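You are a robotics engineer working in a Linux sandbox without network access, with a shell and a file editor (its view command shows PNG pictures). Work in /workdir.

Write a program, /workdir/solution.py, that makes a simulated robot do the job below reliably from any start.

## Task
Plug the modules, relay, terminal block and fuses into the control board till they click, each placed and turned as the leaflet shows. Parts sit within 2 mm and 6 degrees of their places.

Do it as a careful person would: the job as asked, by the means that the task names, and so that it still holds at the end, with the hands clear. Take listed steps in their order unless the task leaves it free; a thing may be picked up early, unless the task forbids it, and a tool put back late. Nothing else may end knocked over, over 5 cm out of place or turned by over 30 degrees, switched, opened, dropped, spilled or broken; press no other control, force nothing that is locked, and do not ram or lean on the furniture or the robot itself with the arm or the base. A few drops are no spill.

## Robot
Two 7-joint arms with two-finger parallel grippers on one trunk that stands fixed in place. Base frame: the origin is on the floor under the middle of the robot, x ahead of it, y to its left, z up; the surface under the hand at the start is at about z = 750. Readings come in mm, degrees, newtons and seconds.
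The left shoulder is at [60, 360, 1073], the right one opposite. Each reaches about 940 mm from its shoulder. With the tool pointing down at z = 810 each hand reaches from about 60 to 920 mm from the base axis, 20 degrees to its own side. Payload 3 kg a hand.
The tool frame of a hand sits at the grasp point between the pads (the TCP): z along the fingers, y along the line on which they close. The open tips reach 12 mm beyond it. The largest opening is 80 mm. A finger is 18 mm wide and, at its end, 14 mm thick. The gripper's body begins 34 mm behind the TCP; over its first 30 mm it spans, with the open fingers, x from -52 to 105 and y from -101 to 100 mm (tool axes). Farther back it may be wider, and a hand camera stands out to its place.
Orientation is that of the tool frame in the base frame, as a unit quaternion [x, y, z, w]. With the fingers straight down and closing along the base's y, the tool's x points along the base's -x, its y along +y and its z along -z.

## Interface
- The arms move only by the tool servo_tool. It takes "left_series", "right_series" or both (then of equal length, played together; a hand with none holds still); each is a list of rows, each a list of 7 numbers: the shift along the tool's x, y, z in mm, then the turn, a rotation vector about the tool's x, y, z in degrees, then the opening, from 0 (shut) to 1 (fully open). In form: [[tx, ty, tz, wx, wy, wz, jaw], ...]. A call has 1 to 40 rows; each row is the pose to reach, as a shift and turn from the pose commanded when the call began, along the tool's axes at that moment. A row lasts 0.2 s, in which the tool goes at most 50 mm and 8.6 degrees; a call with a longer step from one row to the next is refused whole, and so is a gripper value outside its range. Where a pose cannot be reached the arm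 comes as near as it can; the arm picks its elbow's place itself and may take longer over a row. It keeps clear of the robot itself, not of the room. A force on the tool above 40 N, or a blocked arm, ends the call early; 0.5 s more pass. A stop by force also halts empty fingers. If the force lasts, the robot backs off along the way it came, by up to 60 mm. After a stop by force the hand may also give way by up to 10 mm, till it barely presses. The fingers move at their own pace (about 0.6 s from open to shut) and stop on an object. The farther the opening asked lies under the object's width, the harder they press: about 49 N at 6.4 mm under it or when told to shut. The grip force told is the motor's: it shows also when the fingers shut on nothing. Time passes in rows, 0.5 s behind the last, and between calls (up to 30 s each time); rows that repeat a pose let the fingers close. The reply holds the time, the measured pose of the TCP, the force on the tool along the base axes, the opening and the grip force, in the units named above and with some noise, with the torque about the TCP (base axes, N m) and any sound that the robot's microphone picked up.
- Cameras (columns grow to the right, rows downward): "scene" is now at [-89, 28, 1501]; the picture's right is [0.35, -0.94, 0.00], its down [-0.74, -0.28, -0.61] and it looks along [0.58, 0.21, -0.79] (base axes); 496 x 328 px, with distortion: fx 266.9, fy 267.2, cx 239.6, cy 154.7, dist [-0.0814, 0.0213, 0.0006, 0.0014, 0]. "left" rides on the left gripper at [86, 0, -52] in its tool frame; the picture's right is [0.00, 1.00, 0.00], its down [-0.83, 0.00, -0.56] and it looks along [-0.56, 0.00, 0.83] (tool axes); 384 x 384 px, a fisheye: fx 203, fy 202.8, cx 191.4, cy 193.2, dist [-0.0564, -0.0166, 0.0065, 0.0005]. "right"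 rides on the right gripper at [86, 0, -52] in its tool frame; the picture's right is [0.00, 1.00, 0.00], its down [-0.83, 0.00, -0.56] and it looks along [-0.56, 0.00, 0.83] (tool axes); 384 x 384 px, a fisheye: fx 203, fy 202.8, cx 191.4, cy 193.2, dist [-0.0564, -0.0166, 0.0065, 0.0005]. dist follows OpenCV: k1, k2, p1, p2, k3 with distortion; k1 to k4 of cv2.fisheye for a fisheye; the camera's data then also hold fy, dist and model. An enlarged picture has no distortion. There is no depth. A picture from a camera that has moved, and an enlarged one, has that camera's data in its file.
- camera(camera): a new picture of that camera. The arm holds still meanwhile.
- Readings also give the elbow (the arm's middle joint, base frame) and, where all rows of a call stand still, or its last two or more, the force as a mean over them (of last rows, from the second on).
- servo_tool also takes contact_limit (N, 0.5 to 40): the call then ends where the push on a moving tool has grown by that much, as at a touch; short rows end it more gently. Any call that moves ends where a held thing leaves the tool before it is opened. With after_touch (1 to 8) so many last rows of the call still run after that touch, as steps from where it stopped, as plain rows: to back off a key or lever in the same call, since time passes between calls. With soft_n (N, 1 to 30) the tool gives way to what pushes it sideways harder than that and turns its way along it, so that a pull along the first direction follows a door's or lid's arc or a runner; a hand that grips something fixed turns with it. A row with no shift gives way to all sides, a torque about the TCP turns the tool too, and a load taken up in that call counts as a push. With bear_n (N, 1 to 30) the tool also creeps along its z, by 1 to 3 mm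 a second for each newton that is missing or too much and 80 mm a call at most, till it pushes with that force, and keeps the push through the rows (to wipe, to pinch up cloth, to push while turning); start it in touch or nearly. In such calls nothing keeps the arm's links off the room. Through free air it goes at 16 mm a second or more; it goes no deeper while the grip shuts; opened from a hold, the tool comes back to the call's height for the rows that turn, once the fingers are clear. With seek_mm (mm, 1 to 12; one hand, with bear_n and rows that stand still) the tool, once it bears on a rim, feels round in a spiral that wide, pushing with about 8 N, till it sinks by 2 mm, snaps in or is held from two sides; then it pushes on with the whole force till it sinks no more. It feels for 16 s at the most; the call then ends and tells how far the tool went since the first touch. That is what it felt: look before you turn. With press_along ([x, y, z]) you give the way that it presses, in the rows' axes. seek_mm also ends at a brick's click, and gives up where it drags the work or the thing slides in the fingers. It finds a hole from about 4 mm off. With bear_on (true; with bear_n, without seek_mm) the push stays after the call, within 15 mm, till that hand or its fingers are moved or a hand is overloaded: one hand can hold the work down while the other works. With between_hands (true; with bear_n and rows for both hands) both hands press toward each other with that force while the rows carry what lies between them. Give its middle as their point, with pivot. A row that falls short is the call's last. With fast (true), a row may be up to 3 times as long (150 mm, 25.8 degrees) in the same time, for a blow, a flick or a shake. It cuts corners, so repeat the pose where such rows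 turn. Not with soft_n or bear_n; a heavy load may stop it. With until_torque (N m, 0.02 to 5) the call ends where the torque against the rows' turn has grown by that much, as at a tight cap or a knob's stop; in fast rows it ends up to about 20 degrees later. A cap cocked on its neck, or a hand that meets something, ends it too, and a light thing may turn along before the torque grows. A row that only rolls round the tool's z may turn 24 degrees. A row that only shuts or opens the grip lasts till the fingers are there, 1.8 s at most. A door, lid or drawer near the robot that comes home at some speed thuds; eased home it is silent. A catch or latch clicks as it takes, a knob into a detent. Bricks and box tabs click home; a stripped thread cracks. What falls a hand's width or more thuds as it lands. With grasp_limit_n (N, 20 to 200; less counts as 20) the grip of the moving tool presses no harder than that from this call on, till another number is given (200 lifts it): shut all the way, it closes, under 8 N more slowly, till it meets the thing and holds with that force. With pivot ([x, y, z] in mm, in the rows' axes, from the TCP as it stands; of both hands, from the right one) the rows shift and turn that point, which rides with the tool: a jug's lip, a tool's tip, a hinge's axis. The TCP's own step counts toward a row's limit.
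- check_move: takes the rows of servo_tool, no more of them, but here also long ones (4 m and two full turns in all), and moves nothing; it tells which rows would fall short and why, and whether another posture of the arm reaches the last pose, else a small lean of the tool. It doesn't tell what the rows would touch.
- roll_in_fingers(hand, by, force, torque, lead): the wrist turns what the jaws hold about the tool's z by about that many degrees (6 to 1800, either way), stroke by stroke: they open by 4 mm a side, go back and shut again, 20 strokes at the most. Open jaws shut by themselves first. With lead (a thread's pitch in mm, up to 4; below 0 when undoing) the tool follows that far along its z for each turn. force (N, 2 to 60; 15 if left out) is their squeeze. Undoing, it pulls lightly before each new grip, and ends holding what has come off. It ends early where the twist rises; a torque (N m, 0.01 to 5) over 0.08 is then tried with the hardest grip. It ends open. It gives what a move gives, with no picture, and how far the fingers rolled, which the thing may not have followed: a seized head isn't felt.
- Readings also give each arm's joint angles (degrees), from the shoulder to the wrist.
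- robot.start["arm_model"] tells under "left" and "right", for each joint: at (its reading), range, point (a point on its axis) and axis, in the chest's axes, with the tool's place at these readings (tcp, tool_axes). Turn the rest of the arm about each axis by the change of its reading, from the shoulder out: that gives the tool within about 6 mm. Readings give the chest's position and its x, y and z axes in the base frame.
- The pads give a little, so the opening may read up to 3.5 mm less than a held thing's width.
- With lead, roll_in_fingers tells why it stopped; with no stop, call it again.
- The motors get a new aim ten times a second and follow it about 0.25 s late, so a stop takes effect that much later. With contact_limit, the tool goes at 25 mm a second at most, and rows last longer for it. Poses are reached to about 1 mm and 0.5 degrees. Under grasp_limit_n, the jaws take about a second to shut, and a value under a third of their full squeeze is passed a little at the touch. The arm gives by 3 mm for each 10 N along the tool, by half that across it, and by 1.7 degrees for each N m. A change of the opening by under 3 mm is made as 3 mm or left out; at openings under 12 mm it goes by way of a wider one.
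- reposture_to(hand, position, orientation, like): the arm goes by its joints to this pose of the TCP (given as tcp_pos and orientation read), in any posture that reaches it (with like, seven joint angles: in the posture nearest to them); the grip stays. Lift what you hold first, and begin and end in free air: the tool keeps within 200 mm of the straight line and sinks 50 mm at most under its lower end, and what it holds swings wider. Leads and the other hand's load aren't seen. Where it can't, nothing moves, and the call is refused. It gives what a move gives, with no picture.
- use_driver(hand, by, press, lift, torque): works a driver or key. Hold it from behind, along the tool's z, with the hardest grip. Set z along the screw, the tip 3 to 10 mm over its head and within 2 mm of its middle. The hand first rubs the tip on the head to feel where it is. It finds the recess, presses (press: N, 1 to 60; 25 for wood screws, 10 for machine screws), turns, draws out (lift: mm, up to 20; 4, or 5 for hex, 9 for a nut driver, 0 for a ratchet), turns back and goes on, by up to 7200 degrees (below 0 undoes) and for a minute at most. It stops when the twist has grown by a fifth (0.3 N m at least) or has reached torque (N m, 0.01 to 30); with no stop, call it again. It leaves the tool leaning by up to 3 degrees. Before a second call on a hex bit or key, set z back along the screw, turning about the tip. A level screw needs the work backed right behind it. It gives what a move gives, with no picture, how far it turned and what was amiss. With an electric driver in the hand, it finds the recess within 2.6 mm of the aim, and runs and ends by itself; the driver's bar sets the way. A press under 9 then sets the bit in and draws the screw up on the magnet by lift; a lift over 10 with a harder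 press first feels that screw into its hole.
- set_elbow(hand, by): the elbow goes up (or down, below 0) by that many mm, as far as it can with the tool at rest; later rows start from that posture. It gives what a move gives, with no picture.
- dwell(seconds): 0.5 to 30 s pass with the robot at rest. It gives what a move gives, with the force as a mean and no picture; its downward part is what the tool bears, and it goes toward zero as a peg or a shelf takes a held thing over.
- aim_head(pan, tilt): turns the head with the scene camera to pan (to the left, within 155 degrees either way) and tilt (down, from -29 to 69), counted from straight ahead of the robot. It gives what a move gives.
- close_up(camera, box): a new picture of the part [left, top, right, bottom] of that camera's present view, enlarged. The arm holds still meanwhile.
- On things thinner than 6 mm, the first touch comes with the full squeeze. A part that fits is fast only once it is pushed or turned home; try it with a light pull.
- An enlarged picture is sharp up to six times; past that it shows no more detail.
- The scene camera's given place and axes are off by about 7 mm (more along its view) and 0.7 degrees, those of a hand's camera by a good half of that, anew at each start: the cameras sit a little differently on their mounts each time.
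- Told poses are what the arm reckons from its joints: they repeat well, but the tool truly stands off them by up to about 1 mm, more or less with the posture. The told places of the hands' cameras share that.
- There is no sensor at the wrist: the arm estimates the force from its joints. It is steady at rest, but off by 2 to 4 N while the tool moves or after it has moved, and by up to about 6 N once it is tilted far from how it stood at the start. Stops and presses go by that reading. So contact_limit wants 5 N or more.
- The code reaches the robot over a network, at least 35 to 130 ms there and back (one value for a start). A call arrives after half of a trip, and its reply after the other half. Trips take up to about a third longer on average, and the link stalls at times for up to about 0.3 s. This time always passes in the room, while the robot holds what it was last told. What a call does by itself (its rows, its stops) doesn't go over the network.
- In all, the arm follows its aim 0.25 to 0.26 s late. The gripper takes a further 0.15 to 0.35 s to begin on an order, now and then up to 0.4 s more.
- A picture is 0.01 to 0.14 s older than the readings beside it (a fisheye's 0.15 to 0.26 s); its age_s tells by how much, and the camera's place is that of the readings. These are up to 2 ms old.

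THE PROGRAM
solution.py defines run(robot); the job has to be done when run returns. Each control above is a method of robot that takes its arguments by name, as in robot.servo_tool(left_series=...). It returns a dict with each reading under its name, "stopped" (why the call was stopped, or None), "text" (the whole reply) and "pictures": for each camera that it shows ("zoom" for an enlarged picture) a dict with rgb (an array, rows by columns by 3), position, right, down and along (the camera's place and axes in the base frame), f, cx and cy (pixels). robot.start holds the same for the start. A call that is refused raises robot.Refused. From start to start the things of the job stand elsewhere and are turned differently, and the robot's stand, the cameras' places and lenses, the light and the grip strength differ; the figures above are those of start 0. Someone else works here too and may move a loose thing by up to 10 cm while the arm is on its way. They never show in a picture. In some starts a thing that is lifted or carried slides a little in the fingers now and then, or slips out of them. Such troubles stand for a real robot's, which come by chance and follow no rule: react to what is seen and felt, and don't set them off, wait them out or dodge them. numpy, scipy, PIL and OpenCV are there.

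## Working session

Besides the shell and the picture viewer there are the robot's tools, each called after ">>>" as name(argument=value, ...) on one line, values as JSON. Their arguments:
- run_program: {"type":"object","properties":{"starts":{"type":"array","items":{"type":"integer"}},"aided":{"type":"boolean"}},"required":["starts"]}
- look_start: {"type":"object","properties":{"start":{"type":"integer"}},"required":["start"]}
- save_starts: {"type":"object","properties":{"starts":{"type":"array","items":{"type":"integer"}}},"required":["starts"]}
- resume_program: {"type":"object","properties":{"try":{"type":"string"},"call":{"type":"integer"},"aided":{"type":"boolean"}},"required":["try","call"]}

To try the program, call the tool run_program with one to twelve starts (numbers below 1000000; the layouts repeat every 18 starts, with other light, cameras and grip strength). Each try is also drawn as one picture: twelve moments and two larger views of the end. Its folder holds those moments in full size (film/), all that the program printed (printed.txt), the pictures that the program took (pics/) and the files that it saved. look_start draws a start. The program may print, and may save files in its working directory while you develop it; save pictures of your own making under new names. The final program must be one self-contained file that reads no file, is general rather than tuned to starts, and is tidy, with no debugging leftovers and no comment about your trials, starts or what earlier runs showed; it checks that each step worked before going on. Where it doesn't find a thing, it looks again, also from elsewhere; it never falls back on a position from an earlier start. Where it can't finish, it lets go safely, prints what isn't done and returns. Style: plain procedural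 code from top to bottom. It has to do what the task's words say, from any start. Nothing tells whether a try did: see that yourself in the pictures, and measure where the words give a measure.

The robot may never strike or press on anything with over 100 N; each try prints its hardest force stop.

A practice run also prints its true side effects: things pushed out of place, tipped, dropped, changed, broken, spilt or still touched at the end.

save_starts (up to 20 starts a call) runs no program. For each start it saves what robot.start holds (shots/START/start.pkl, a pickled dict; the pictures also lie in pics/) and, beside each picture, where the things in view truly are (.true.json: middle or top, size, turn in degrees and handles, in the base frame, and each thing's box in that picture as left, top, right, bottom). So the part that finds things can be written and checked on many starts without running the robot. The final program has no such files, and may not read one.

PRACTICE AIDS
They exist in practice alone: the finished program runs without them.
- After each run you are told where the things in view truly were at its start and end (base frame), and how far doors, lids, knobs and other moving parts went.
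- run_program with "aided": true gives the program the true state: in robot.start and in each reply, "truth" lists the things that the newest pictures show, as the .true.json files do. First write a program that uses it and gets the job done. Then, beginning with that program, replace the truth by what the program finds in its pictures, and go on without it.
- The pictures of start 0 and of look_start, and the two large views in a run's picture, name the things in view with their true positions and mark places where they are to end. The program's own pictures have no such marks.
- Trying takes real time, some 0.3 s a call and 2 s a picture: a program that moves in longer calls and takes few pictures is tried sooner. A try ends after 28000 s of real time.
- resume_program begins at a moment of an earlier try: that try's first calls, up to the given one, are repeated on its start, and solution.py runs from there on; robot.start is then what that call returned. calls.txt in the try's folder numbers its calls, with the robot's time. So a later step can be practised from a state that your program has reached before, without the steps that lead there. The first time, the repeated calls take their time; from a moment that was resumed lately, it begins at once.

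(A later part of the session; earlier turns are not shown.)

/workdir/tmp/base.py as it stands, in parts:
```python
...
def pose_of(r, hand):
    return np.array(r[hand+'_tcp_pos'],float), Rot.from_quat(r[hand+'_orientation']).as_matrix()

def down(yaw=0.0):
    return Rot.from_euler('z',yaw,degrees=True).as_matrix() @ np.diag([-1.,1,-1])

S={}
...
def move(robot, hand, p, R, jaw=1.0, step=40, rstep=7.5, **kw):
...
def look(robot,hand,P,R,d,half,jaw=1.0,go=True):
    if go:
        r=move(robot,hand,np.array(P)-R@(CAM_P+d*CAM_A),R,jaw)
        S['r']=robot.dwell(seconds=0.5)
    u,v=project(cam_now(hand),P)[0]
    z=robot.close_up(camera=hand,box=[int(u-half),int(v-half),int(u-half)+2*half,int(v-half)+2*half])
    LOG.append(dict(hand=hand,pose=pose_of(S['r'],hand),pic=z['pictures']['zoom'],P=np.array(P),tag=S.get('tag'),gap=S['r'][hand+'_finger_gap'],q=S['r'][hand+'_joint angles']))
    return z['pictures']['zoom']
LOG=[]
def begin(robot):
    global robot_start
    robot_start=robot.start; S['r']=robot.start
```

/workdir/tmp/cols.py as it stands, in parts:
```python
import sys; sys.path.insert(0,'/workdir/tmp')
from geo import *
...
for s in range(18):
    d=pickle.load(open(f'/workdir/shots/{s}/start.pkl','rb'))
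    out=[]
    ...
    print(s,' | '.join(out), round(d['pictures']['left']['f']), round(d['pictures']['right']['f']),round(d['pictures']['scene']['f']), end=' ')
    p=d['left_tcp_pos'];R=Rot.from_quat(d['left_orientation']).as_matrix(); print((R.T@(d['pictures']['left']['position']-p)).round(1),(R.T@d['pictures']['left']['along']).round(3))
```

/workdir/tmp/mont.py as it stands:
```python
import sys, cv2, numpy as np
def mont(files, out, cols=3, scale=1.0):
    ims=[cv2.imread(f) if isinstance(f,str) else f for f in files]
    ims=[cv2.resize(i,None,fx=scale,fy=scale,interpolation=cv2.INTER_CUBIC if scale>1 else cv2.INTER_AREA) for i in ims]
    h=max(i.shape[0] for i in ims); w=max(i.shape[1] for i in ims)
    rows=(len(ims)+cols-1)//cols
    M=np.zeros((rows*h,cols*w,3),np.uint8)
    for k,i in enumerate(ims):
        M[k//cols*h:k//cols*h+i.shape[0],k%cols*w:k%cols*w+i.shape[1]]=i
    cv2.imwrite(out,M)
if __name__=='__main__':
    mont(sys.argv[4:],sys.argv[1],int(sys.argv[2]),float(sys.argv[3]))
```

```bash
cd /workdir; mkdir -p src; cat > src/10_head.py <<'E'
import itertools

import cv2
import numpy as np
from scipy.optimize import least_squares
from scipy.spatial.transform import Rotation

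EX, EY, EZ = np.eye(3)


def unit(v):
    return v / np.linalg.norm(v, axis=-1, keepdims=True)


def frame(turn=(0, 0, 0), shift=(0, 0, 0)):
    """A 4 x 4 pose from a rotation vector in degrees and a shift in mm."""
    pose = np.eye(4)
    pose[:3, :3] = Rotation.from_rotvec(np.array(turn, float), degrees=True).as_matrix()
    pose[:3, 3] = shift
    return pose


def turn_of(pose):
    return Rotation.from_matrix(pose[:3, :3]).as_rotvec(degrees=True)


def inverse(pose):
    return np.linalg.inv(pose)


def carry(pose, points):
    return np.asarray(points, float) @ pose[:3, :3].T + pose[:3, 3]


def nudged(pose, step):
    """The pose shifted by step[:3] and turned about its own origin by step[3:], both in outer axes."""
    new = frame(step[3:]) @ pose
    new[:3, 3] = pose[:3, 3] + step[:3]
    return new


def apart(a, b):
    """The step that nudges pose b into pose a."""
    return np.r_[a[:3, 3] - b[:3, 3], turn_of(a @ inverse(b))]
E
cat > src/30_vision.py <<'E'
def project(view, points):
    local = carry(view['inward'], points)
    return local[..., :2] / np.maximum(local[..., 2:], 1.0) * view['f'] + view['centre']


def rays(view, pixels):
    flat = (np.asarray(pixels, float) - view['centre']) / view['f']
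    return unit(np.concatenate([flat, np.ones(flat.shape[:-1] + (1,))], -1) @ view['pose'][:3, :3].T)


def placed(view, pose):
    return dict(view, pose=pose, inward=inverse(pose))


def cast(eye, ways, low, high):
    """Distance along each ray to each axis-parallel box, infinite where it misses."""
    slow = (1 / np.where(np.abs(ways) < 1e-7, 1e-7, ways)).astype(np.float32)
    near, far = np.float32(0), np.float32(np.inf)
    for k in range(3):
        a = slow[:, k, None] * (low[:, k] - eye[k]).astype(np.float32)
        b = slow[:, k, None] * (high[:, k] - eye[k]).astype(np.float32)
        near, far = np.maximum(near, np.minimum(a, b)), np.minimum(far, np.maximum(a, b))
    return np.where(far > near, near, np.inf)


def screen_distance(view, ways):
    """How far each ray gets before it meets something known to stand in the view."""
    reach = np.full(len(ways), np.inf)
    for pose, low, high in view['screens']:
        eye = carry(inverse(pose), view['pose'][:3, 3])
        reach = np.minimum(reach, cast(eye, ways @ pose[:3, :3], low, high).min(1))
    return reach


def stuff_along(model, pose, view, ways):
    """The model's stuff that each ray meets first, or BACKGROUND, and the distance to it."""
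    eye = carry(inverse(pose), view['pose'][:3, 3])
    reach = cast(eye, ways @ pose[:3, :3], model['low'], model['high'])
    first = reach.min(1)
    return np.where(np.isfinite(first), model['stuff'][reach.argmin(1)], BACKGROUND), first


def misfit(colours, stuff):
    """How badly white-balanced colours suit a stuff, from 0 to 4."""
    total = colours.sum(-1) + 3
    like = COLOUR_TABLE[stuff]
    spread = like[..., 3] + 5 / total
    hue = (((colours + 1) / total[..., None] - like[..., :3] / like[..., :3].sum(-1, keepdims=True)) ** 2).sum(-1)
    light = np.log(total / like[..., :3].sum(-1)) / like[..., 4]
    cost = np.minimum(0.5 * hue / spread ** 2 + 0.5 * light ** 2, 4)
    return np.where(stuff == BACKGROUND, np.minimum(cost, 2), cost)


def sample(view, pixels):
    grid = pixels.astype(np.float32)
    return cv2.remap(view['image'], grid[..., 0], grid[..., 1], cv2.INTER_LINEAR, borderMode=cv2.BORDER_REPLICATE)


def inside(view, pixels, margin=3):
    return ((pixels > margin) & (pixels < np.array(view['image'].shape[1::-1]) - 1 - margin)).all(-1)


def seen_edges(model, pose, view):
    """The model's edge points that the view should show: pixel, outward normal, stuff on both sides, and
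    how each moves along its normal when the pose is nudged."""
    camera = view['pose'][:3, 3]
    eye = carry(inverse(pose), camera)
    toward = eye - model['points']
    facing = (np.einsum('nk,nfk->nf', toward, model['faces']) > 0).sum(1)
    world = carry(pose, model['points'])
    pixels = project(view, world)
    pick = np.nonzero((facing > 0) & inside(view, pixels))[0]
    length = np.linalg.norm(toward[pick], axis=1)
    reach = cast(eye, -toward[pick] / length[:, None], model['low'], model['high'])
    reach[np.arange(len(pick)), model['owner'][pick]] = np.inf
    clear = np.minimum(reach.min(1, initial=np.inf), screen_distance(view, unit(world[pick] - camera)))
    pick = pick[clear > length - 0.1]
    world, pixels = world[pick], pixels[pick]
    along = unit(project(view, world + 0.1 * model['runs'][pick] @ pose[:3, :3].T) - pixels + 1e-9)
    normal = along[:, ::-1] * [1, -1]
    outward = project(view, world + 0.1 * model['faces'][pick].sum(1) @ pose[:3, :3].T) - pixels
    normal *= np.where((outward * normal).sum(1) < 0, -1, 1)[:, None]
    slope = np.stack([((project(view, world + 0.1 * e) - pixels) * normal).sum(1) * 10 for e in (EX, EY, EZ)], 1)
    own = model['stuff'][model['owner'][pick]]
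    beyond = stuff_along(model, pose, view, rays(view, pixels + 1.5 * normal))[0]
    outline = facing[pick] == 1
    return dict(pick=pick, pixels=pixels, normal=normal, own=own, beyond=np.where(outline, beyond, own),
                outline=outline, slope=np.c_[slope, np.radians(np.cross(world - pose[:3, 3], slope))])


def edge_profiles(view, edges, steps):
    tangent = edges['normal'][:, ::-1] * [1, -1]
    line = edges['pixels'][:, None] + edges['normal'][:, None] * steps[:, None]
    return sum(sample(view, line + k * tangent[:, None]) for k in (-1.5, 0, 1.5)) / 3


def border_strength(view, edges, steps):
    """Along each edge point's normal, how much each place looks like the border between its two stuffs (0 to 1)."""
    colours = edge_profiles(view, edges, steps)
    lean = np.clip(misfit(colours, edges['beyond'][:, None]) - misfit(colours, edges['own'][:, None]), -1.5, 1.5)
    kernel = np.array([[1, 1, 1, 0, -1, -1, -1]], np.float32) / 9
    return np.maximum(cv2.filter2D(lean.astype(np.float32), -1, kernel, borderType=cv2.BORDER_REPLICATE), 0)


def best_peaks(strength, steps, reach):
    """For each row the offset and height of its best peak, near ones preferred."""
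    middle = strength[:, 1:-1]
    peaks = (middle >= strength[:, 2:]) & (middle > strength[:, :-2]) & (np.abs(steps[1:-1]) <= reach)
    worth = np.where(peaks, np.sqrt(middle) * np.exp(-0.5 * (steps[1:-1] / reach) ** 2), 0)
    rows, k = np.arange(len(worth)), worth.argmax(1) + 1
    a, b, c = strength[rows, k - 1], strength[rows, k], strength[rows, k + 1]
    offset = steps[k] + (steps[1] - steps[0]) * np.clip(0.5 * (a - c) / np.minimum(a - 2 * b + c, -1e-6), -1, 1)
    return offset, np.where(worth.max(1) > 0, b, 0)


def edge_offsets(model, pose, view, reach, sharp):
    """Finds the model's edges within reach (mm) of where the pose puts them: by colour, or by contrast if sharp.
    Gives the edges, their offsets in pixels, their weights and the reach in pixels."""
    edges = seen_edges(model, pose, view)
    reach = max(reach * view['f'] / np.linalg.norm(pose[:3, 3] - view['pose'][:3, 3]), 1.5)
    if not sharp:
        edges = {key: value[edges['own'] != edges['beyond']] for key, value in edges.items()}
    if not len(edges['pick']):
        return edges, np.zeros(0), np.zeros(0), reach
    if sharp:
        steps = np.arange(-reach - 2, reach + 2.1, 0.5)
        colours = edge_profiles(view, edges, steps)
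        offset, height = best_peaks(np.linalg.norm(colours[:, 2:] - colours[:, :-2], axis=2), steps[1:-1], reach)
        weight = np.clip((height - 3) / 12, 0, 1) * np.where(edges['outline'], 1, 0.5)
    else:
        stride = max(reach / 10, 0.7)
        steps = np.arange(-reach - 4 * stride, reach + 4.1 * stride, stride)
        offset, weight = best_peaks(border_strength(view, edges, steps), steps, reach)
    return edges, offset, weight, reach


def align(model, pose, views, reaches, sharp=False, doubt=None, prior=None):
    """Moves the pose till the model's edges lie on those of the views. doubt is the 6 x 6 covariance of the prior
    pose. Gives the pose, the share of edges that agree and the information that the views hold about the pose."""
    stiff = np.linalg.inv(np.diag([20.0] * 3 + [30.0] * 3) ** 2 if doubt is None else doubt)
    prior = pose if prior is None else prior
    agreed, known = 0.0, np.zeros((6, 6))
    for reach in reaches:
        found = [edge_offsets(model, pose, view, reach, sharp) for view in views]
        slope = np.concatenate([f[0]['slope'] / f[3] for f in found])
        offset = np.concatenate([f[1] / f[3] for f in found])
        weight = np.concatenate([f[2] for f in found])
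        if weight.sum() < 5:
            return pose, 0.0, np.zeros((6, 6))
        step = np.zeros(6)
        for width in (1.0, 0.6, 0.4, 0.3, 0.25):
            trust = weight / (1 + ((offset - slope @ step) / width) ** 2) ** 2
            known = slope.T * trust @ slope
            step = np.linalg.solve(known + stiff, slope.T @ (trust * offset) + stiff @ apart(prior, pose))
        pose = nudged(pose, step)
        outline = np.concatenate([f[0]['own'] != f[0]['beyond'] for f in found])
        agreed = ((weight > 0.2) & (np.abs(offset - slope @ step) < 0.5))[outline].sum() / max(outline.sum(), 1)
    return pose, agreed, known
E
cat > src/20_models.py <<'E'
# Red, green and blue of each stuff in a white-balanced picture, and how far its hue and its log brightness stray.
COLOURS = {
    'mat': (66, 90, 111, 0.030, 0.70), 'black': (48, 47, 48, 0.035, 0.45), 'steel': (175, 173, 168, 0.030, 0.40),
    'cream': (195, 183, 155, 0.030, 0.40), 'wood': (175, 148, 95, 0.035, 0.50), 'gold': (175, 140, 60, 0.060, 0.55),
    'red': (190, 45, 40, 0.075, 0.60), 'orange': (200, 115, 40, 0.060, 0.60), 'green': (45, 130, 58, 0.070, 0.65),
    'purple': (100, 48, 145, 0.065, 0.70), 'blue': (42, 85, 175, 0.045, 0.55), 'navy': (48, 78, 145, 0.040, 0.55),
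}
STUFF = {name: k for k, name in enumerate(COLOURS)}
COLOUR_TABLE = np.array(list(COLOURS.values()), np.float32)
BACKGROUND = STUFF['mat']


def make_model(blocks, spacing):
    """A model from blocks (stuff, middle, size, bevel), with points along the blocks' edges."""
    points, runs, faces, owner = [], [], [], []
    for n, (_, middle, size, bevel) in enumerate(blocks):
        half = np.array(size) / 2
        for k, si, sj in itertools.product(range(3), (-1, 1), (-1, 1)):
            run, a, b = np.eye(3)[k], si * np.eye(3)[k - 1], sj * np.eye(3)[k - 2]
            corner = middle + (a + b) * half
            lines = [(corner - b * bevel, a, unit(a + b)), (corner - a * bevel, b, unit(a + b))]
            count = int(2 * (half[k] - bevel) / spacing)
            for start, one, other in lines if bevel else [(corner, a, b)]:
                for t in (2 * np.arange(count) + 1 - count) / max(count, 1):
                    points.append(start + run * t * (half[k] - bevel))
                    runs.append(run)
                    faces.append((one, other))
                    owner.append(n)
    middles, sizes = (np.array([block[k] for block in blocks], float) for k in (1, 2))
    return dict(points=np.array(points), runs=np.array(runs), faces=np.array(faces), owner=np.array(owner),
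                low=middles - sizes / 2, high=middles + sizes / 2,
                stuff=np.array([STUFF[block[0]] for block in blocks]))


def hand_boxes(gap, margin=0.0):
    """The fingers, the gripper's body and its camera as boxes in the tool frame."""
    boxes = [((-21, -104, -100), (21, 104, -34)), ((-52, -16, -88), (-20, 16, -46))]
    for side in (-1, 1):
        for wide, inner, outer, back, front in ((9, 0, 14, -7, 12), (10, 8, 20, -15, -7), (11, 9, 28, -34, -15)):
            ys = sorted((side * (gap / 2 + inner), side * (gap / 2 + outer)))
            boxes.append(((-wide, ys[0], back), (wide, ys[1], front)))
    boxes = np.array(boxes, float)
    return boxes[:, 0] - margin, boxes[:, 1] + margin
E
cat > tmp/dev.py <<'E'
import glob,pickle,sys,os
os.environ['OMP_NUM_THREADS']='1';os.environ['OPENBLAS_NUM_THREADS']='1'
sys.path.insert(0,'/workdir/tmp')
for _f in sorted(glob.glob('/workdir/src/[0-9]*.py')): exec(compile(open(_f).read(),_f,'exec'))
from mont import mont
np.set_printoptions(precision=2,suppress=True,linewidth=170)
def oldview(l,he=np.zeros(6),wb=(1,1,1)):
    p=l['pic']; cam=np.eye(4); cam[:3,:3]=Rotation.from_matrix(np.c_[p['right'],p['down'],p['along']]).as_matrix(); cam[:3,3]=p['position']
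    tool=np.eye(4); tool[:3,:3]=l['pose'][1]; tool[:3,3]=l['pose'][0]
    v=dict(image=p['rgb'].astype(np.float32)*np.array(wb,np.float32),f=p['f'],centre=np.array([p['cx'],p['cy']]),screens=[(tool,*hand_boxes(l.get('gap',80),3))],told=cam,tool=tool)
    return placed(v,cam@frame(he[3:],he[:3]))
def draw(model,pose,view,s=2,gam=0.8,im=None):
    if im is None: im=cv2.resize((255*np.clip(view['image'][...,::-1]/255.,0,1)**gam).astype(np.uint8),None,fx=s,fy=s,interpolation=cv2.INTER_CUBIC)
    if model is None: return im
    e=seen_edges(model,pose,view)
    for (u,v),q in zip(e['pixels'],e['outline']): cv2.circle(im,(int(((u+.5)*s-.5)*16),int(((v+.5)*s-.5)*16)),12,(0,255,255) if q else (255,255,0),-1,cv2.LINE_AA,4)
    return im
def fit_dims(blocks,p,free,items,spacing,reaches,sharp=True,prior=1.0,verbose=True):
    """items: list of [pose, [views]]; each item's pose is free"""
    p=dict(p); p0=dict(p)
    for reach in reaches:
        m=make_model(blocks(p),spacing); D=[]
        for k in free:
            d=None
            for e in (1e-4,-1e-4):
                m2=make_model(blocks(dict(p,**{k:p[k]+e})),spacing)
                if m2['points'].shape==m['points'].shape: d=(m2['points']-m['points'])/e; break
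            D.append(d if d is not None else np.zeros_like(m['points']))
        D=np.array(D); A=[];b=[];W=[]
        for n,(pose,views) in enumerate(items):
            for v in views:
                e,off,w,r=edge_offsets(m,pose,v,reach,sharp)
                J=np.zeros((len(off),len(free)+6*len(items))); J[:,len(free)+6*n:len(free)+6*n+6]=e['slope']
                J[:,:len(free)]=np.einsum('knj,nj->nk',D[:,e['pick']]@pose[:3,:3].T,e['slope'][:,:3])
                A.append(J/r);b.append(off/r);W.append(w)
        A=np.concatenate(A);b=np.concatenate(b);W=np.concatenate(W); x=np.zeros(A.shape[1])
        lam=np.r_[np.full(len(free),1/prior**2),np.full(6*len(items),1/25)]
        x0=np.r_[[p0[k]-p[k] for k in free],np.zeros(6*len(items))]
        for width in(1,.6,.4,.3,.25):
            t=W/(1+((b-A@x)/width)**2)**2
            x=np.linalg.solve(A.T*t@A+np.diag(lam),A.T@(t*b)+lam*x0)
        for k,d in zip(free,x): p[k]+=d
        for n,it in enumerate(items): it[0]=nudged(it[0],x[len(free)+6*n:len(free)+6*n+6])
        if verbose: print(reach,'agree %.2f'%((W>.2)&(abs(b-A@x)<.5)).mean(),end='; ')
    print({k:round(float(v),2) for k,v in p.items()})
    return p
E
cat > tmp/fitboard.py <<'E'
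exec(open('/workdir/tmp/dev.py').read())
P0=dict(dp=38,dy=33,drow=12.7,dl=23.2,dw=5.4,dh=8.5,px=-46.4,py=-20,prow=15.24,pl=41,fx=19,fy1=-3.6,fy2=-33.6,fl=24.6,fw=11,fh=9,
 tx=57.8,ty=-35.7,tl=25.5,tw=12,th=9,r1x=51.9,r2x=64,ry=-3.6,r1l=13,r2l=8,rw=5.4,rh=8.5,bl=170,bw=110,wl=196,ww=122,wz=-6,wt=8,sl=16.5,sw=2.6,gl=21,gw=8,bx=0,by=0,wx=0,wy=0,dx=0)
def blocks(p):
    B=[]
    for k in range(4):
        for s in(-1,1): B.append(('red' if s<0 else 'black',(p['dx']+(k-1.5)*p['dp']+s*p['drow']/2,p['dy'],p['dh']/2),(p['dw'],p['dl'],p['dh']),0))
    for s in(-1,1): B.append(('black',(p['px'],p['py']+s*p['prow']/2,p['dh']/2),(p['pl'],p['dw'],p['dh']),0))
    for y in(p['fy1'],p['fy2']):
        B.append(('cream',(p['fx'],y,p['fh']/2),(p['fl'],p['fw'],p['fh']),0))
    B.append(('green',(p['tx'],p['ty'],p['th']/2),(p['tl'],p['tw'],p['th']),0))
    B.append(('cream',(p['r1x'],p['ry'],p['rh']/2),(p['rw'],p['r1l'],p['rh']),0))
    B.append(('cream',(p['r2x'],p['ry'],p['rh']/2),(p['rw'],p['r2l'],p['rh']),0))
    B.append(('black',(p['bx'],p['by'],-.8),(p['bl'],p['bw'],1.6),0))
    B.append(('wood',(p['wx'],p['wy'],p['wz']-p['wt']/2),(p['wl'],p['ww'],p['wt']),0))
    return B
L=[l for l in pickle.load(open('/workdir/runs/007_start8/log.pkl','rb')) if l['tag']=='board' or l['tag'].startswith('sock')]
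V=[oldview(l) for l in L]
print(np.array([apart(inverse(v['tool'])@v['told'],inverse(V[0]['tool'])@V[0]['told']) for v in V]).std(0), (inverse(V[0]['tool'])@V[0]['told']).round(4))
pose0=frame((0,0,-90),(497,331,763)); p=dict(P0); m=make_model(blocks(p),1.5)
items=[]
for v in V[:8]:
    pose,a,_=align(m,pose0,[v],(10,8,6,5,4,3,2,1.5),doubt=np.diag([5,5,5,.5,.5,1])**2); items.append([pose,[v]]); print(apart(pose,pose0),a)
free=[k for k in p if k not in('bx','by','drow','prow')]
p=fit_dims(blocks,p,free,items,1.5,(3,3,2,2,1.5),sharp=False)
p=fit_dims(blocks,p,free,items,1.5,(1.5,1,1))
m=make_model(blocks(p),1.5)
def handeye(items):
    def f(x):
        return np.concatenate([apart(v[0]['told']@frame(x[3:6],x[:3])@v[0]['inward']@pose,nudged(pose0,x[6:]))*[1,1,1,3,3,3] for pose,v in items])
    r=least_squares(f,np.zeros(12)); print('he',r.x); print(r.fun.reshape(-1,6)/[1,1,1,3,3,3]); return r.x
x=handeye(items)
V=[oldview(l,x[:6]) for l in L]; pose0=nudged(pose0,x[6:]); items=[]
for v in V:
    pose,a,_=align(m,pose0,[v],(3,2,1.5),doubt=np.diag([2,2,2,.3,.3,.3])**2); items.append([pose,[v]])
p=fit_dims(blocks,p,free,items,1.5,(1,1,.7,.5,.4,.3,.3))
m=make_model(blocks(p),1.5)
x=handeye(items)
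mont([draw(m,i[0],i[1][0],s=1) for i in items[:4]+items[9:17]],'/workdir/tmp/a.png',4)
E
time python3 tmp/fitboard.py
```

```text
[0.31 0.23 0.19 0.05 0.04 0.05] [[  0.    -0.83  -0.56  86.8 ]
 [  1.     0.     0.     0.4 ]
 [ -0.    -0.56   0.83 -51.67]
 [  0.     0.     0.     1.  ]]
[ 3.53  0.03  0.99 -0.01 -0.21  0.08] 0.6141924959216966
[ 1.69 -0.2   0.27 -0.04  0.26  0.03] 0.6301482701812191
[ 4.08  2.17  0.07 -0.09 -0.05  0.16] 0.5218446601941747
[ 1.3   4.23  0.24 -0.6  -0.28  0.06] 0.5875706214689266
[ 2.58 -2.13  1.07  0.16  0.11  0.05] 0.5740740740740741
[ 1.76 -1.23 -0.02  0.1   0.23  0.07] 0.71499176276771
[-0.42 -2.86  0.02 -0.03 -0.39  0.14] 0.6323283082077052
[-0.07 -1.4   0.08  0.01 -0.61  0.16] 0.7137030995106036
3 agree 0.88; 3 agree 0.96; 2 agree 0.93; 2 agree 0.93; 1.5 agree 0.91; {'dp': 37.73, 'dy': 29.58, 'drow': 12.7, 'dl': 23.19, 'dw': 6.21, 'dh': 9.31, 'px': -46.4, 'py': -20.0, 'prow': 15.24, 'pl': 41.0, 'fx': 19.04, 'fy1': -5.96, 'fy2': -35.84, 'fl': 23.85, 'fw': 10.05, 'fh': 9.1, 'tx': 57.79, 'ty': -37.65, 'tl': 24.96, 'tw': 12.75, 'th': 8.9, 'r1x': 51.71, 'r2x': 63.84, 'ry': -6.02, 'r1l': 12.5, 'r2l': 7.49, 'rw': 5.18, 'rh': 8.94, 'bl': 168.45, 'bw': 108.84, 'wl': 197.54, 'ww': 122.34, 'wz': -8.12, 'wt': 8.34, 'sl': 16.5, 'sw': 2.6, 'gl': 21.0, 'gw': 8.0, 'bx': 0.0, 'by': 0.0, 'wx': 0.31, 'wy': -0.33, 'dx': 0.19}
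1.5 agree 0.88; 1 agree 0.86; 1 agree 0.86; {'dp': 37.81, 'dy': 29.9, 'drow': 12.7, 'dl': 22.63, 'dw': 5.24, 'dh': 8.53, 'px': -45.86, 'py': -20.77, 'prow': 15.24, 'pl': 40.37, 'fx': 18.92, 'fy1': -5.94, 'fy2': -35.81, 'fl': 23.96, 'fw': 10.05, 'fh': 8.5, 'tx': 57.7, 'ty': -37.78, 'tl': 24.35, 'tw': 12.03, 'th': 8.49, 'r1x': 51.66, 'r2x': 63.77, 'ry': -5.95, 'r1l': 12.5, 'r2l': 7.42, 'rw': 5.25, 'rh': 8.52, 'bl': 168.9, 'bw': 109.12, 'wl': 198.29, 'ww': 122.93, 'wz': -8.77, 'wt': 7.99, 'sl': 16.5, 'sw': 2.6, 'gl': 21.0, 'gw': 8.0, 'bx': 0.0, 'by': 0.0, 'wx': 0.04, 'wy': -0.02, 'dx': 0.01}
he [-0.34 -1.33 -6.62 -0.3  -0.02  0.01  0.83 -0.51  6.92 -0.04 -0.11  0.07]
[[ 0.05  0.16 -0.08  0.04  0.04 -0.01]
 [-0.04 -0.12  0.07  0.01  0.04 -0.  ]
 [ 0.06 -0.16  0.01 -0.1  -0.   -0.03]
 [-0.01  0.03  0.16  0.04 -0.01  0.01]
 [ 0.03  0.31  0.16  0.07 -0.03  0.02]
 [ 0.12 -0.08  0.13 -0.08 -0.02  0.01]
 [-0.34 -0.18 -0.55 -0.02  0.    0.01]
 [ 0.12  0.04  0.11  0.04 -0.02  0.  ]]
1 agree 0.86; 1 agree 0.87; 0.7 agree 0.87; 0.5 agree 0.87; 0.4 agree 0.87; 0.3 agree 0.86; 0.3 agree 0.86; {'dp': 37.96, 'dy': 29.96, 'drow': 12.7, 'dl': 22.75, 'dw': 5.26, 'dh': 8.42, 'px': -46.02, 'py': -20.85, 'prow': 15.24, 'pl': 40.54, 'fx': 18.94, 'fy1': -5.99, 'fy2': -35.95, 'fl': 24.05, 'fw': 10.08, 'fh': 8.4, 'tx': 57.9, 'ty': -37.95, 'tl': 24.43, 'tw': 12.06, 'th': 8.43, 'r1x': 51.8, 'r2x': 63.99, 'ry': -6.0, 'r1l': 12.62, 'r2l': 7.54, 'rw': 5.26, 'rh': 8.43, 'bl': 169.54, 'bw': 109.62, 'wl': 199.13, 'ww': 123.37, 'wz': -8.85, 'wt': 8.13, 'sl': 16.5, 'sw': 2.6, 'gl': 21.0, 'gw': 8.0, 'bx': 0.0, 'by': 0.0, 'wx': 0.04, 'wy': -0.06, 'dx': -0.04}
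he [-0.4  -1.22 -7.62 -0.28 -0.02  0.02  0.02 -0.06  0.14  0.04 -0.03 -0.  ]
[[ 0.02  0.16 -0.14  0.05  0.13 -0.  ]
 [-0.06 -0.12  0.01  0.04  0.04 -0.01]
 [ 0.04 -0.15 -0.07 -0.11  0.06 -0.02]
 [ 0.    0.05  0.13 -0.03  0.04  0.01]
 [-0.03  0.31  0.13  0.1   0.02  0.02]
 [ 0.06 -0.05  0.12 -0.05 -0.05 -0.01]
 [-0.34 -0.07 -0.49  0.01 -0.02 -0.02]
 [ 0.11  0.12  0.1   0.05 -0.04 -0.01]
 [ 0.11  0.24  0.09 -0.16 -0.03  0.02]
 [-0.04 -0.16  0.23  0.16 -0.01 -0.01]
 [ 0.28 -0.19 -0.05 -0.1   0.04 -0.01]
 [ 0.06 -0.26  0.14  0.07  0.04 -0.02]
 [ 0.07 -0.05 -0.1  -0.1  -0.01  0.01]
 [-0.88  0.15 -0.3   0.14 -0.21  0.03]
 [-0.1   0.12  0.49 -0.13 -0.08  0.02]
 [ 0.3  -0.15 -0.11  0.02  0.2   0.05]
 [ 0.09 -0.07 -0.14  0.01 -0.01  0.  ]
 [ 0.04 -0.1   0.15 -0.05  0.    0.01]
 [ 0.08  0.28 -0.4   0.04 -0.06 -0.05]
 [ 0.04 -0.15  0.28  0.02  0.01  0.01]
 [ 0.11  0.11 -0.17  0.01 -0.03  0.01]
 [ 0.06  0.12  0.02 -0.01 -0.   -0.01]
 [-0.05 -0.13  0.06  0.02 -0.02 -0.01]]
real	0m10.715s
user	0m10.375s
sys	0m0.252s
```

View /workdir/tmp/a.png

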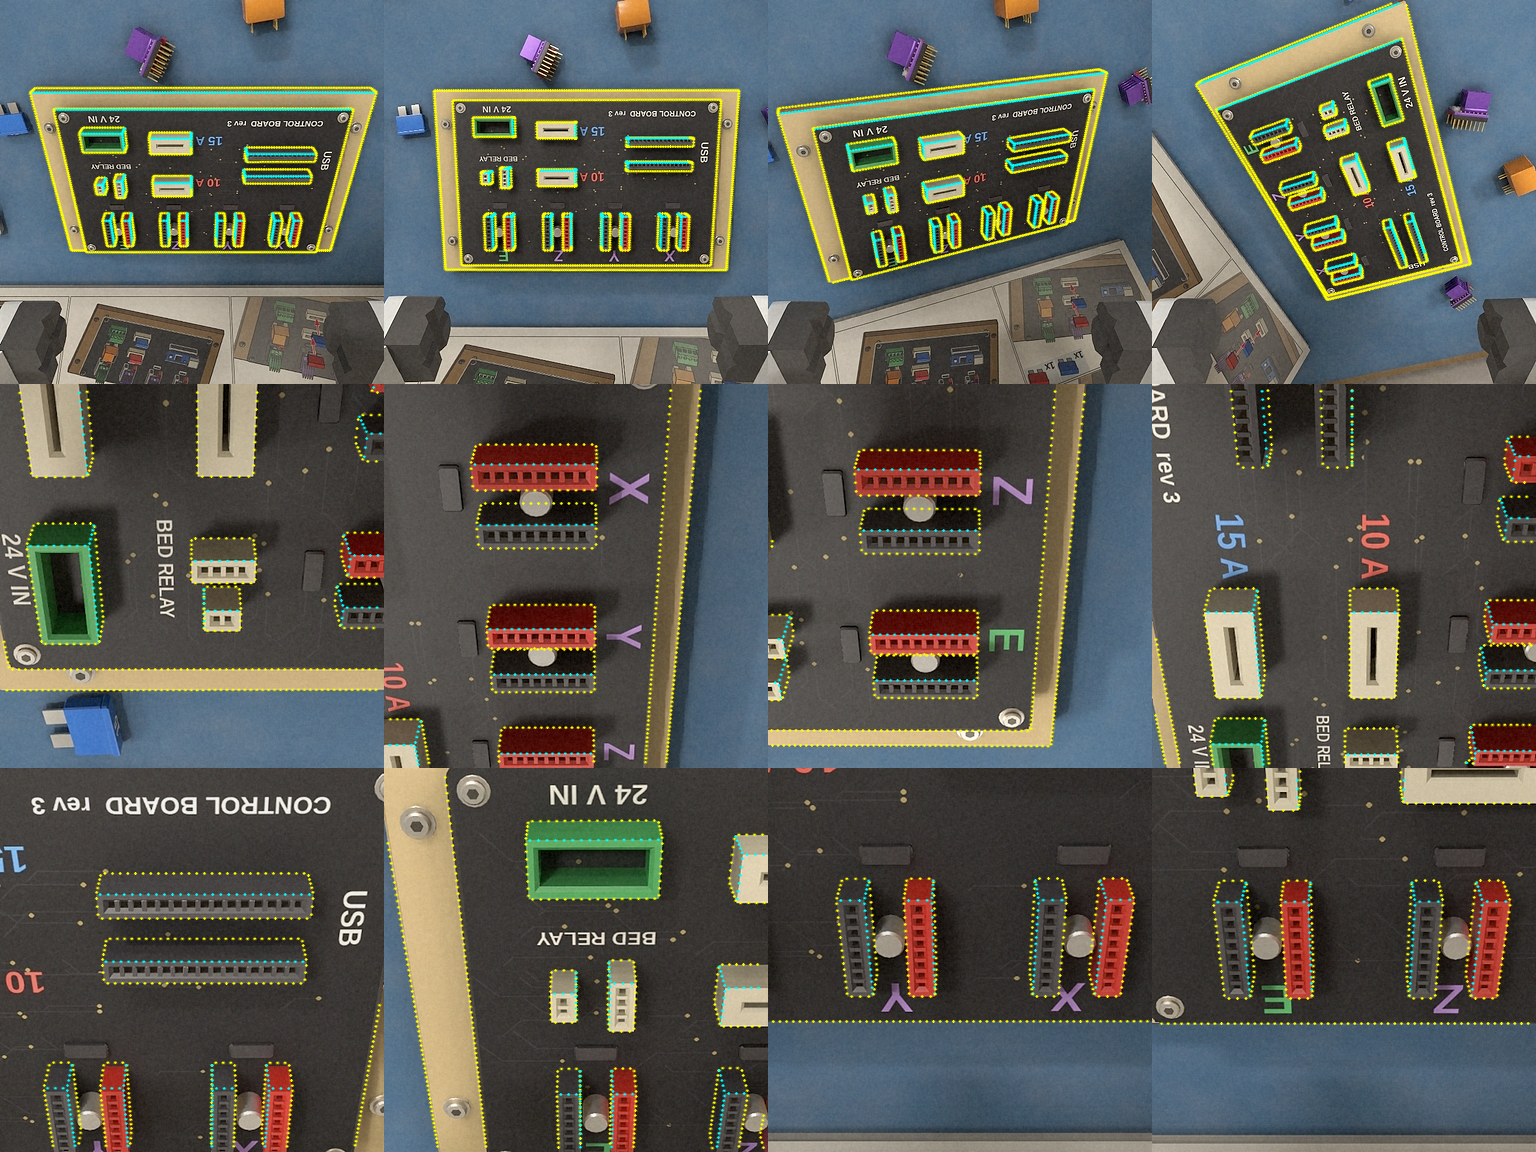

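```bash
cd /workdir; cat >> src/20_models.py <<'E'


def board_blocks():
    """The control board: x to its right, y to its back, z up from the middle of its top face."""
    sockets = [('black', (-46, -21 + y), (40.6, 5.25)) for y in (-7.62, 7.62)]
    for x in (-57, -19, 19, 57):
        sockets += [('red', (x - 6.35, 30), (5.25, 22.8)), ('black', (x + 6.35, 30), (5.25, 22.8))]
    sockets += [('cream', (19, -6), (24.05, 10.05)), ('cream', (19, -36), (24.05, 10.05)),
                ('cream', (51.9, -6), (5.25, 12.65)), ('cream', (64.1, -6), (5.25, 7.55)),
                ('green', (58, -38), (24.45, 12.05))]
    return ([(stuff, (*middle, SOCKET_TOP / 2), (*size, SOCKET_TOP), 0) for stuff, middle, size in sockets]
            + [('black', (0, 0, -0.8), (170, 110, 1.6), 0), ('wood', (0, 0, -13.5), (200, 124, 9), 0)])


SOCKET_TOP = 8.45
BOARD = make_model(board_blocks(), 1.5)
E
cat tmp/base.py > solution.py; cat >> solution.py <<'E'
import pickle
def run(robot):
    begin(robot)
    r=move(robot,'right',[450,-250,1100],down(0))
    b=np.array([497,330,770.])
    look(robot,'left',b+[10,-30,0],down(0),130,70)
    cmd=np.zeros(3)
    for d in [[.2,0,0]]*6+[[-.2,0,0]]*4+[[0,.3,0]]*4+[[0,-.3,0]]*2+[[0,0,.3]]*3+[[2,0,0],[-2,0,0],[0,2,0],[0,-2,0],[0,0,-5],[0,0,5],[0,0,0]]:
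        cmd=cmd+d
        S['r']=robot.servo_tool(left_series=[[*d,0,0,0,1]]); S['tag']=cmd
        z=robot.close_up(camera='left',box=[121,123,261,263])
        LOG.append(dict(hand='left',pose=pose_of(S['r'],'left'),pic=z['pictures']['zoom'],tag=cmd,q=S['r']['left_joint angles']))
    pickle.dump(LOG,open('log.pkl','wb'))
E
cat > tmp/steps.py <<'E'
exec(open('/workdir/tmp/dev.py').read())
L=pickle.load(open('/workdir/runs/008_start8/log.pkl','rb'))
he=np.array([-0.4,-1.22,-7.62,-0.28,-0.02,0.02]); B=frame((0,0,-90),(497.85,330.4,770.06))
for i,l in enumerate(L):
    v=oldview(l,he); pose,a,_=align(BOARD,B,[v],(2,1.5,1)); pose,a,_=align(BOARD,pose,[v],(.6,.4,.3,.3),sharp=True)
    cam=B@inverse(pose)@v['pose']
    if i==0: c0=cam;t0=v['tool'];p0=v['pose']; X=inverse(c0)@t0; continue
    print('cmd',l['tag']*[-1,1,-1],'true',(cam@X)[:3,3]-t0[:3,3],apart(cam,c0)[3:],'toldcam',(v['pose']@X)[:3,3]-t0[:3,3],'tcp',v['tool'][:3,3]-t0[:3,3])
E
```

```text
(no output)
```

>>> run_program(starts=[8])

```text
start 8: the program ran to its end; ended at 28 s after 56 calls; force stops 0; side effects: none; picture: runs/008_start8/film.png
truly, at the start (base frame, mm): purple driver module middle [415.0, 300.0, 759.0], turned -116.0 degrees; purple driver module middle [337.0, 272.0, 759.0], turned -76.0 degrees; purple driver module middle [451.0, 462.0, 759.0], turned -59.0 degrees; green driver module middle [351.0, 196.0, 759.0], turned -43.0 degrees; processor module middle [346.0, 105.0, 760.0], turned 151.0 degrees; red blade fuse middle [397.0, 82.0, 754.0], turned 119.0 degrees; blue blade fuse middle [454.0, 211.0, 754.0], turned 97.0 degrees; orange relay middle [392.0, 360.0, 760.0], turned -81.0 degrees; terminal block middle [482.0, 149.0, 763.0], turned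 -46.0 degrees; glue bottle cap middle [470.0, -120.0, 901.0], turned -90.0 degrees; glue bottle middle [470.0, -120.0, 821.0], turned -90.0 degrees; parts holder middle [492.0, 136.0, 759.0], turned -95.0 degrees; control board leaflet middle [701.0, 288.0, 885.0], turned -90.0 degrees; desk lamp middle [851.0, -150.0, 978.0], turned -60.0 degrees
truly, at the end (base frame, mm): purple driver module middle [415.0, 300.0, 759.0], turned -116.0 degrees; purple driver module middle [337.0, 272.0, 759.0], turned -76.0 degrees; purple driver module middle [451.0, 462.0, 759.0], turned -59.0 degrees; green driver module middle [351.0, 196.0, 759.0], turned -43.0 degrees; processor module middle [346.0, 105.0, 760.0], turned 151.0 degrees; red blade fuse middle [397.0, 82.0, 754.0], turned 119.0 degrees; blue blade fuse middle [454.0, 211.0, 754.0], turned 97.0 degrees; orange relay middle [392.0, 360.0, 760.0], turned -81.0 degrees; terminal block middle [482.0, 149.0, 763.0], turned -46.0 degrees; control board leaflet middle [701.0, 288.0, 885.0], turned -90.0 degrees; parts holder middle [492.0, 136.0, 759.0], turned -95.0 degrees; glue bottle cap middle [470.0, -120.0, 901.0], turned -90.0 degrees; glue bottle middle [470.0, -120.0, 821.0], turned -90.0 degrees
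```

```bash
cd /workdir; python3 tmp/steps.py
```

```text
cmd [-0.2  0.  -0. ] true [ 0.03 -0.01 -0.  ] [ 0.   -0.02 -0.  ] toldcam [-0.03 -0.05 -0.21] tcp [0. 0. 0.]
cmd [-0.4  0.  -0. ] true [ 0.01  0.01 -0.  ] [-0.   -0.04 -0.01] toldcam [-0.03 -0.04 -0.21] tcp [0. 0. 0.]
cmd [-0.6  0.  -0. ] true [ 0.03  0.02 -0.01] [-0.02 -0.02 -0.01] toldcam [-0.03 -0.04 -0.21] tcp [0. 0. 0.]
cmd [-0.8  0.  -0. ] true [-0.9  -0.43  0.04] [-0.06 -0.09 -0.01] toldcam [-0.72 -0.35 -0.1 ] tcp [-0.8 -0.7  0.1]
cmd [-1.  0. -0.] true [-0.85 -0.44 -0.02] [-0.   -0.01 -0.01] toldcam [-0.73 -0.25 -0.1 ] tcp [-0.8 -0.7  0.1]
cmd [-1.2  0.  -0. ] true [-0.9  -0.4   0.01] [-0.04 -0.07 -0.01] toldcam [-0.73 -0.24 -0.1 ] tcp [-0.8 -0.7  0.1]
cmd [-1.  0. -0.] true [-0.88 -0.44  0.  ] [ 0.   -0.03 -0.01] toldcam [-0.73 -0.24 -0.1 ] tcp [-0.8 -0.7  0.1]
cmd [-0.8  0.  -0. ] true [-0.85 -0.42 -0.01] [-0.01 -0.   -0.01] toldcam [-0.73 -0.24 -0.1 ] tcp [-0.8 -0.7  0.1]
cmd [-0.6  0.  -0. ] true [-0.9  -0.4   0.02] [-0.03 -0.07 -0.01] toldcam [-0.73 -0.24 -0.1 ] tcp [-0.8 -0.7  0.1]
cmd [-0.4  0.  -0. ] true [-0.01 -0.01  0.05] [-0.06 -0.13 -0.01] toldcam [ 0.15  0.16 -0.23] tcp [ 0.  -0.3  0.2]
cmd [-0.4  0.3 -0. ] true [ 0.02 -0.01 -0.01] [ 0.   -0.04 -0.02] toldcam [ 0.17  0.05 -0.21] tcp [ 0.  -0.3  0.2]
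cmd [-0.4  0.6 -0. ] true [0.02 0.   0.  ] [ 0.01 -0.03 -0.03] toldcam [ 0.17  0.05 -0.21] tcp [ 0.  -0.3  0.2]
cmd [-0.4  0.9 -0. ] true [-0.4   1.    0.02] [-0.05 -0.09  0.  ] toldcam [-0.43  1.18 -0.21] tcp [-0.3  1.1  0.1]
cmd [-0.4  1.2 -0. ] true [-0.47  0.98  0.02] [-0.05 -0.1  -0.  ] toldcam [-0.44  1.06 -0.21] tcp [-0.3  1.   0.1]
cmd [-0.4  0.9 -0. ] true [-0.47  0.96  0.02] [-0.05 -0.1   0.  ] toldcam [-0.44  1.06 -0.21] tcp [-0.3  1.   0.1]
cmd [-0.4  0.6 -0. ] true [-0.48  0.97  0.02] [-0.06 -0.1   0.  ] toldcam [-0.44  1.06 -0.21] tcp [-0.3  1.   0.1]
cmd [-0.4  0.6 -0.3] true [-0.47  0.95  0.01] [-0.06 -0.1  -0.  ] toldcam [-0.44  1.06 -0.21] tcp [-0.3  1.   0.1]
cmd [-0.4  0.6 -0.6] true [-0.47  0.99 -1.12] [-0.07 -0.05  0.  ] toldcam [-0.32  1.15 -1.2 ] tcp [-0.3  0.8 -0.9]
cmd [-0.4  0.6 -0.9] true [-0.4   0.93 -0.97] [-0.   -0.01 -0.01] toldcam [-0.33  1.17 -1.2 ] tcp [-0.3  0.8 -0.8]
cmd [-2.4  0.6 -0.9] true [-1.9   0.42 -1.16] [-0.05 -0.07 -0.01] toldcam [-1.94  0.14 -1.31] tcp [-1.9  0.2 -1. ]
cmd [-0.4  0.6 -0.9] true [-0.53  0.86 -0.92] [-0.03 -0.05  0.  ] toldcam [-0.43  1.06 -1.  ] tcp [-0.4  0.6 -0.8]
cmd [-0.4  2.6 -0.9] true [ 0.21  2.36 -0.85] [-0.04 -0.08 -0.  ] toldcam [ 0.18  2.5  -1.1 ] tcp [ 0.1  2.2 -1. ]
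cmd [-0.4  0.6 -0.9] true [-0.36  0.78 -0.99] [ 0.05 -0.04 -0.03] toldcam [-0.32  0.76 -1.28] tcp [-0.3  0.5 -0.9]
cmd [-0.4  0.6  4.1] true [-0.44  0.92  4.42] [-0.07 -0.11  0.05] toldcam [-0.63  0.85  4.09] tcp [-0.6  0.8  4.5]
cmd [-0.4  0.6 -0.9] true [-0.56  0.75 -0.9 ] [-0.07 -0.02 -0.05] toldcam [-0.41  0.94 -0.77] tcp [-0.5  0.5 -0.5]
cmd [-0.4  0.6 -0.9] true [-0.53  0.76 -0.95] [-0.1  -0.03 -0.01] toldcam [-0.53  0.96 -1.01] tcp [-0.6  0.5 -0.9]
```

```bash
cd /workdir
cat > tmp/room.py <<'E'
exec(open('/workdir/tmp/dev.py').read())
import base,json
def ortho(pic,z,x0,x1,y0,y1,s):
    X,Y=np.meshgrid(np.arange(y1,y0,-1/s),np.arange(x1,x0,-1/s))
    P=np.c_[Y.ravel(),X.ravel(),np.full(X.size,z)]
    uv=base.project(pic,P).astype(np.float32)
    im=cv2.remap(pic['rgb'][...,::-1],uv[:,0].reshape(X.shape),uv[:,1].reshape(X.shape),cv2.INTER_CUBIC)
    for y in range(int(np.ceil(y0/100))*100,y1,100): cv2.line(im,(int((y1-y)*s),0),(int((y1-y)*s),8),(0,255,255)); cv2.putText(im,str(y),(int((y1-y)*s),20),0,0.4,(0,255,255))
    for x in range(int(np.ceil(x0/100))*100,x1,100): cv2.line(im,(0,int((x1-x)*s)),(8,int((x1-x)*s)),(0,255,255)); cv2.putText(im,str(x),(10,int((x1-x)*s)),0,0.4,(0,255,255))
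    return im
ims=[]
for s in (0,10,15):
    d=pickle.load(open(f'/workdir/shots/{s}/start.pkl','rb'))
    ims.append(ortho(d['pictures']['left'],752,150,950,-50,800,.6))
for s in (0,10,15):
    d=pickle.load(open(f'/workdir/shots/{s}/start.pkl','rb'))
    ims.append(ortho(d['pictures']['left'],0,-300,1300,-200,1500,.3))
mont(ims,'/workdir/tmp/a.png',3)
E
python3 tmp/room.py
```

```text
(no output)
```

View /workdir/tmp/a.png

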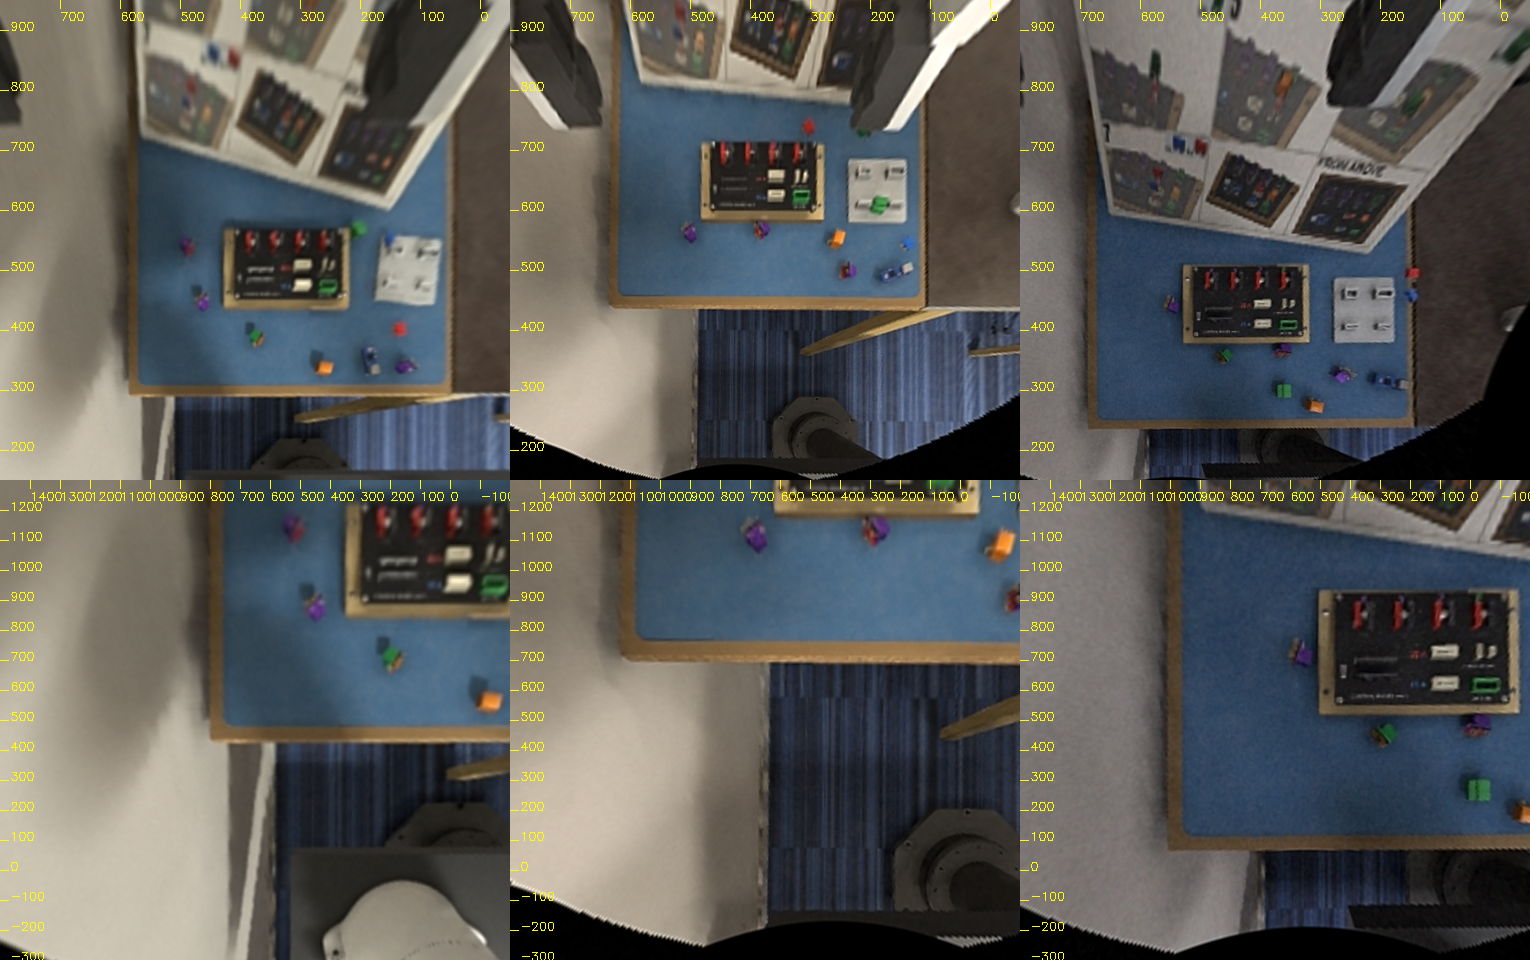

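```bash
cd /workdir
cat > tmp/fing.py <<'E'
exec(open('/workdir/tmp/dev.py').read())
L=[l for l in pickle.load(open('/workdir/runs/007_start8/log.pkl','rb')) if l['tag']=='finger']
he=np.array([-0.4,-1.22,-7.62,-0.28,-0.02,0.02])
def fb(p,gap):
    B=[]
    for s in(-1,1):
        B.append(('black',(0,s*(gap/2+p['pt']/2),(p['z0']+p['z1'])/2),(p['w'],p['pt'],p['z1']-p['z0']),0))
        B.append(('steel',(0,s*(gap/2+(p['pt']+p['ft'])/2),(p['z0']+p['z1'])/2),(p['w'],p['ft']-p['pt'],p['z1']-p['z0']),0))
    return B
p=dict(pt=10,ft=14,z0=-7,z1=12,w=18)
ims=[]
for l in L:
    v=oldview(l,he); v['screens']=[]; print(l['gap'])
    ims.append(draw(make_model(fb(p,l['gap']),.7),v['tool'],v,gam=.55)[:520,:] )
mont([ims[i] for i in (0,2,4,5)],'/workdir/tmp/a.png',2)
E
python3 tmp/fing.py
```

```text
80.2
80.2
39.9
39.9
16.0
16.0
```

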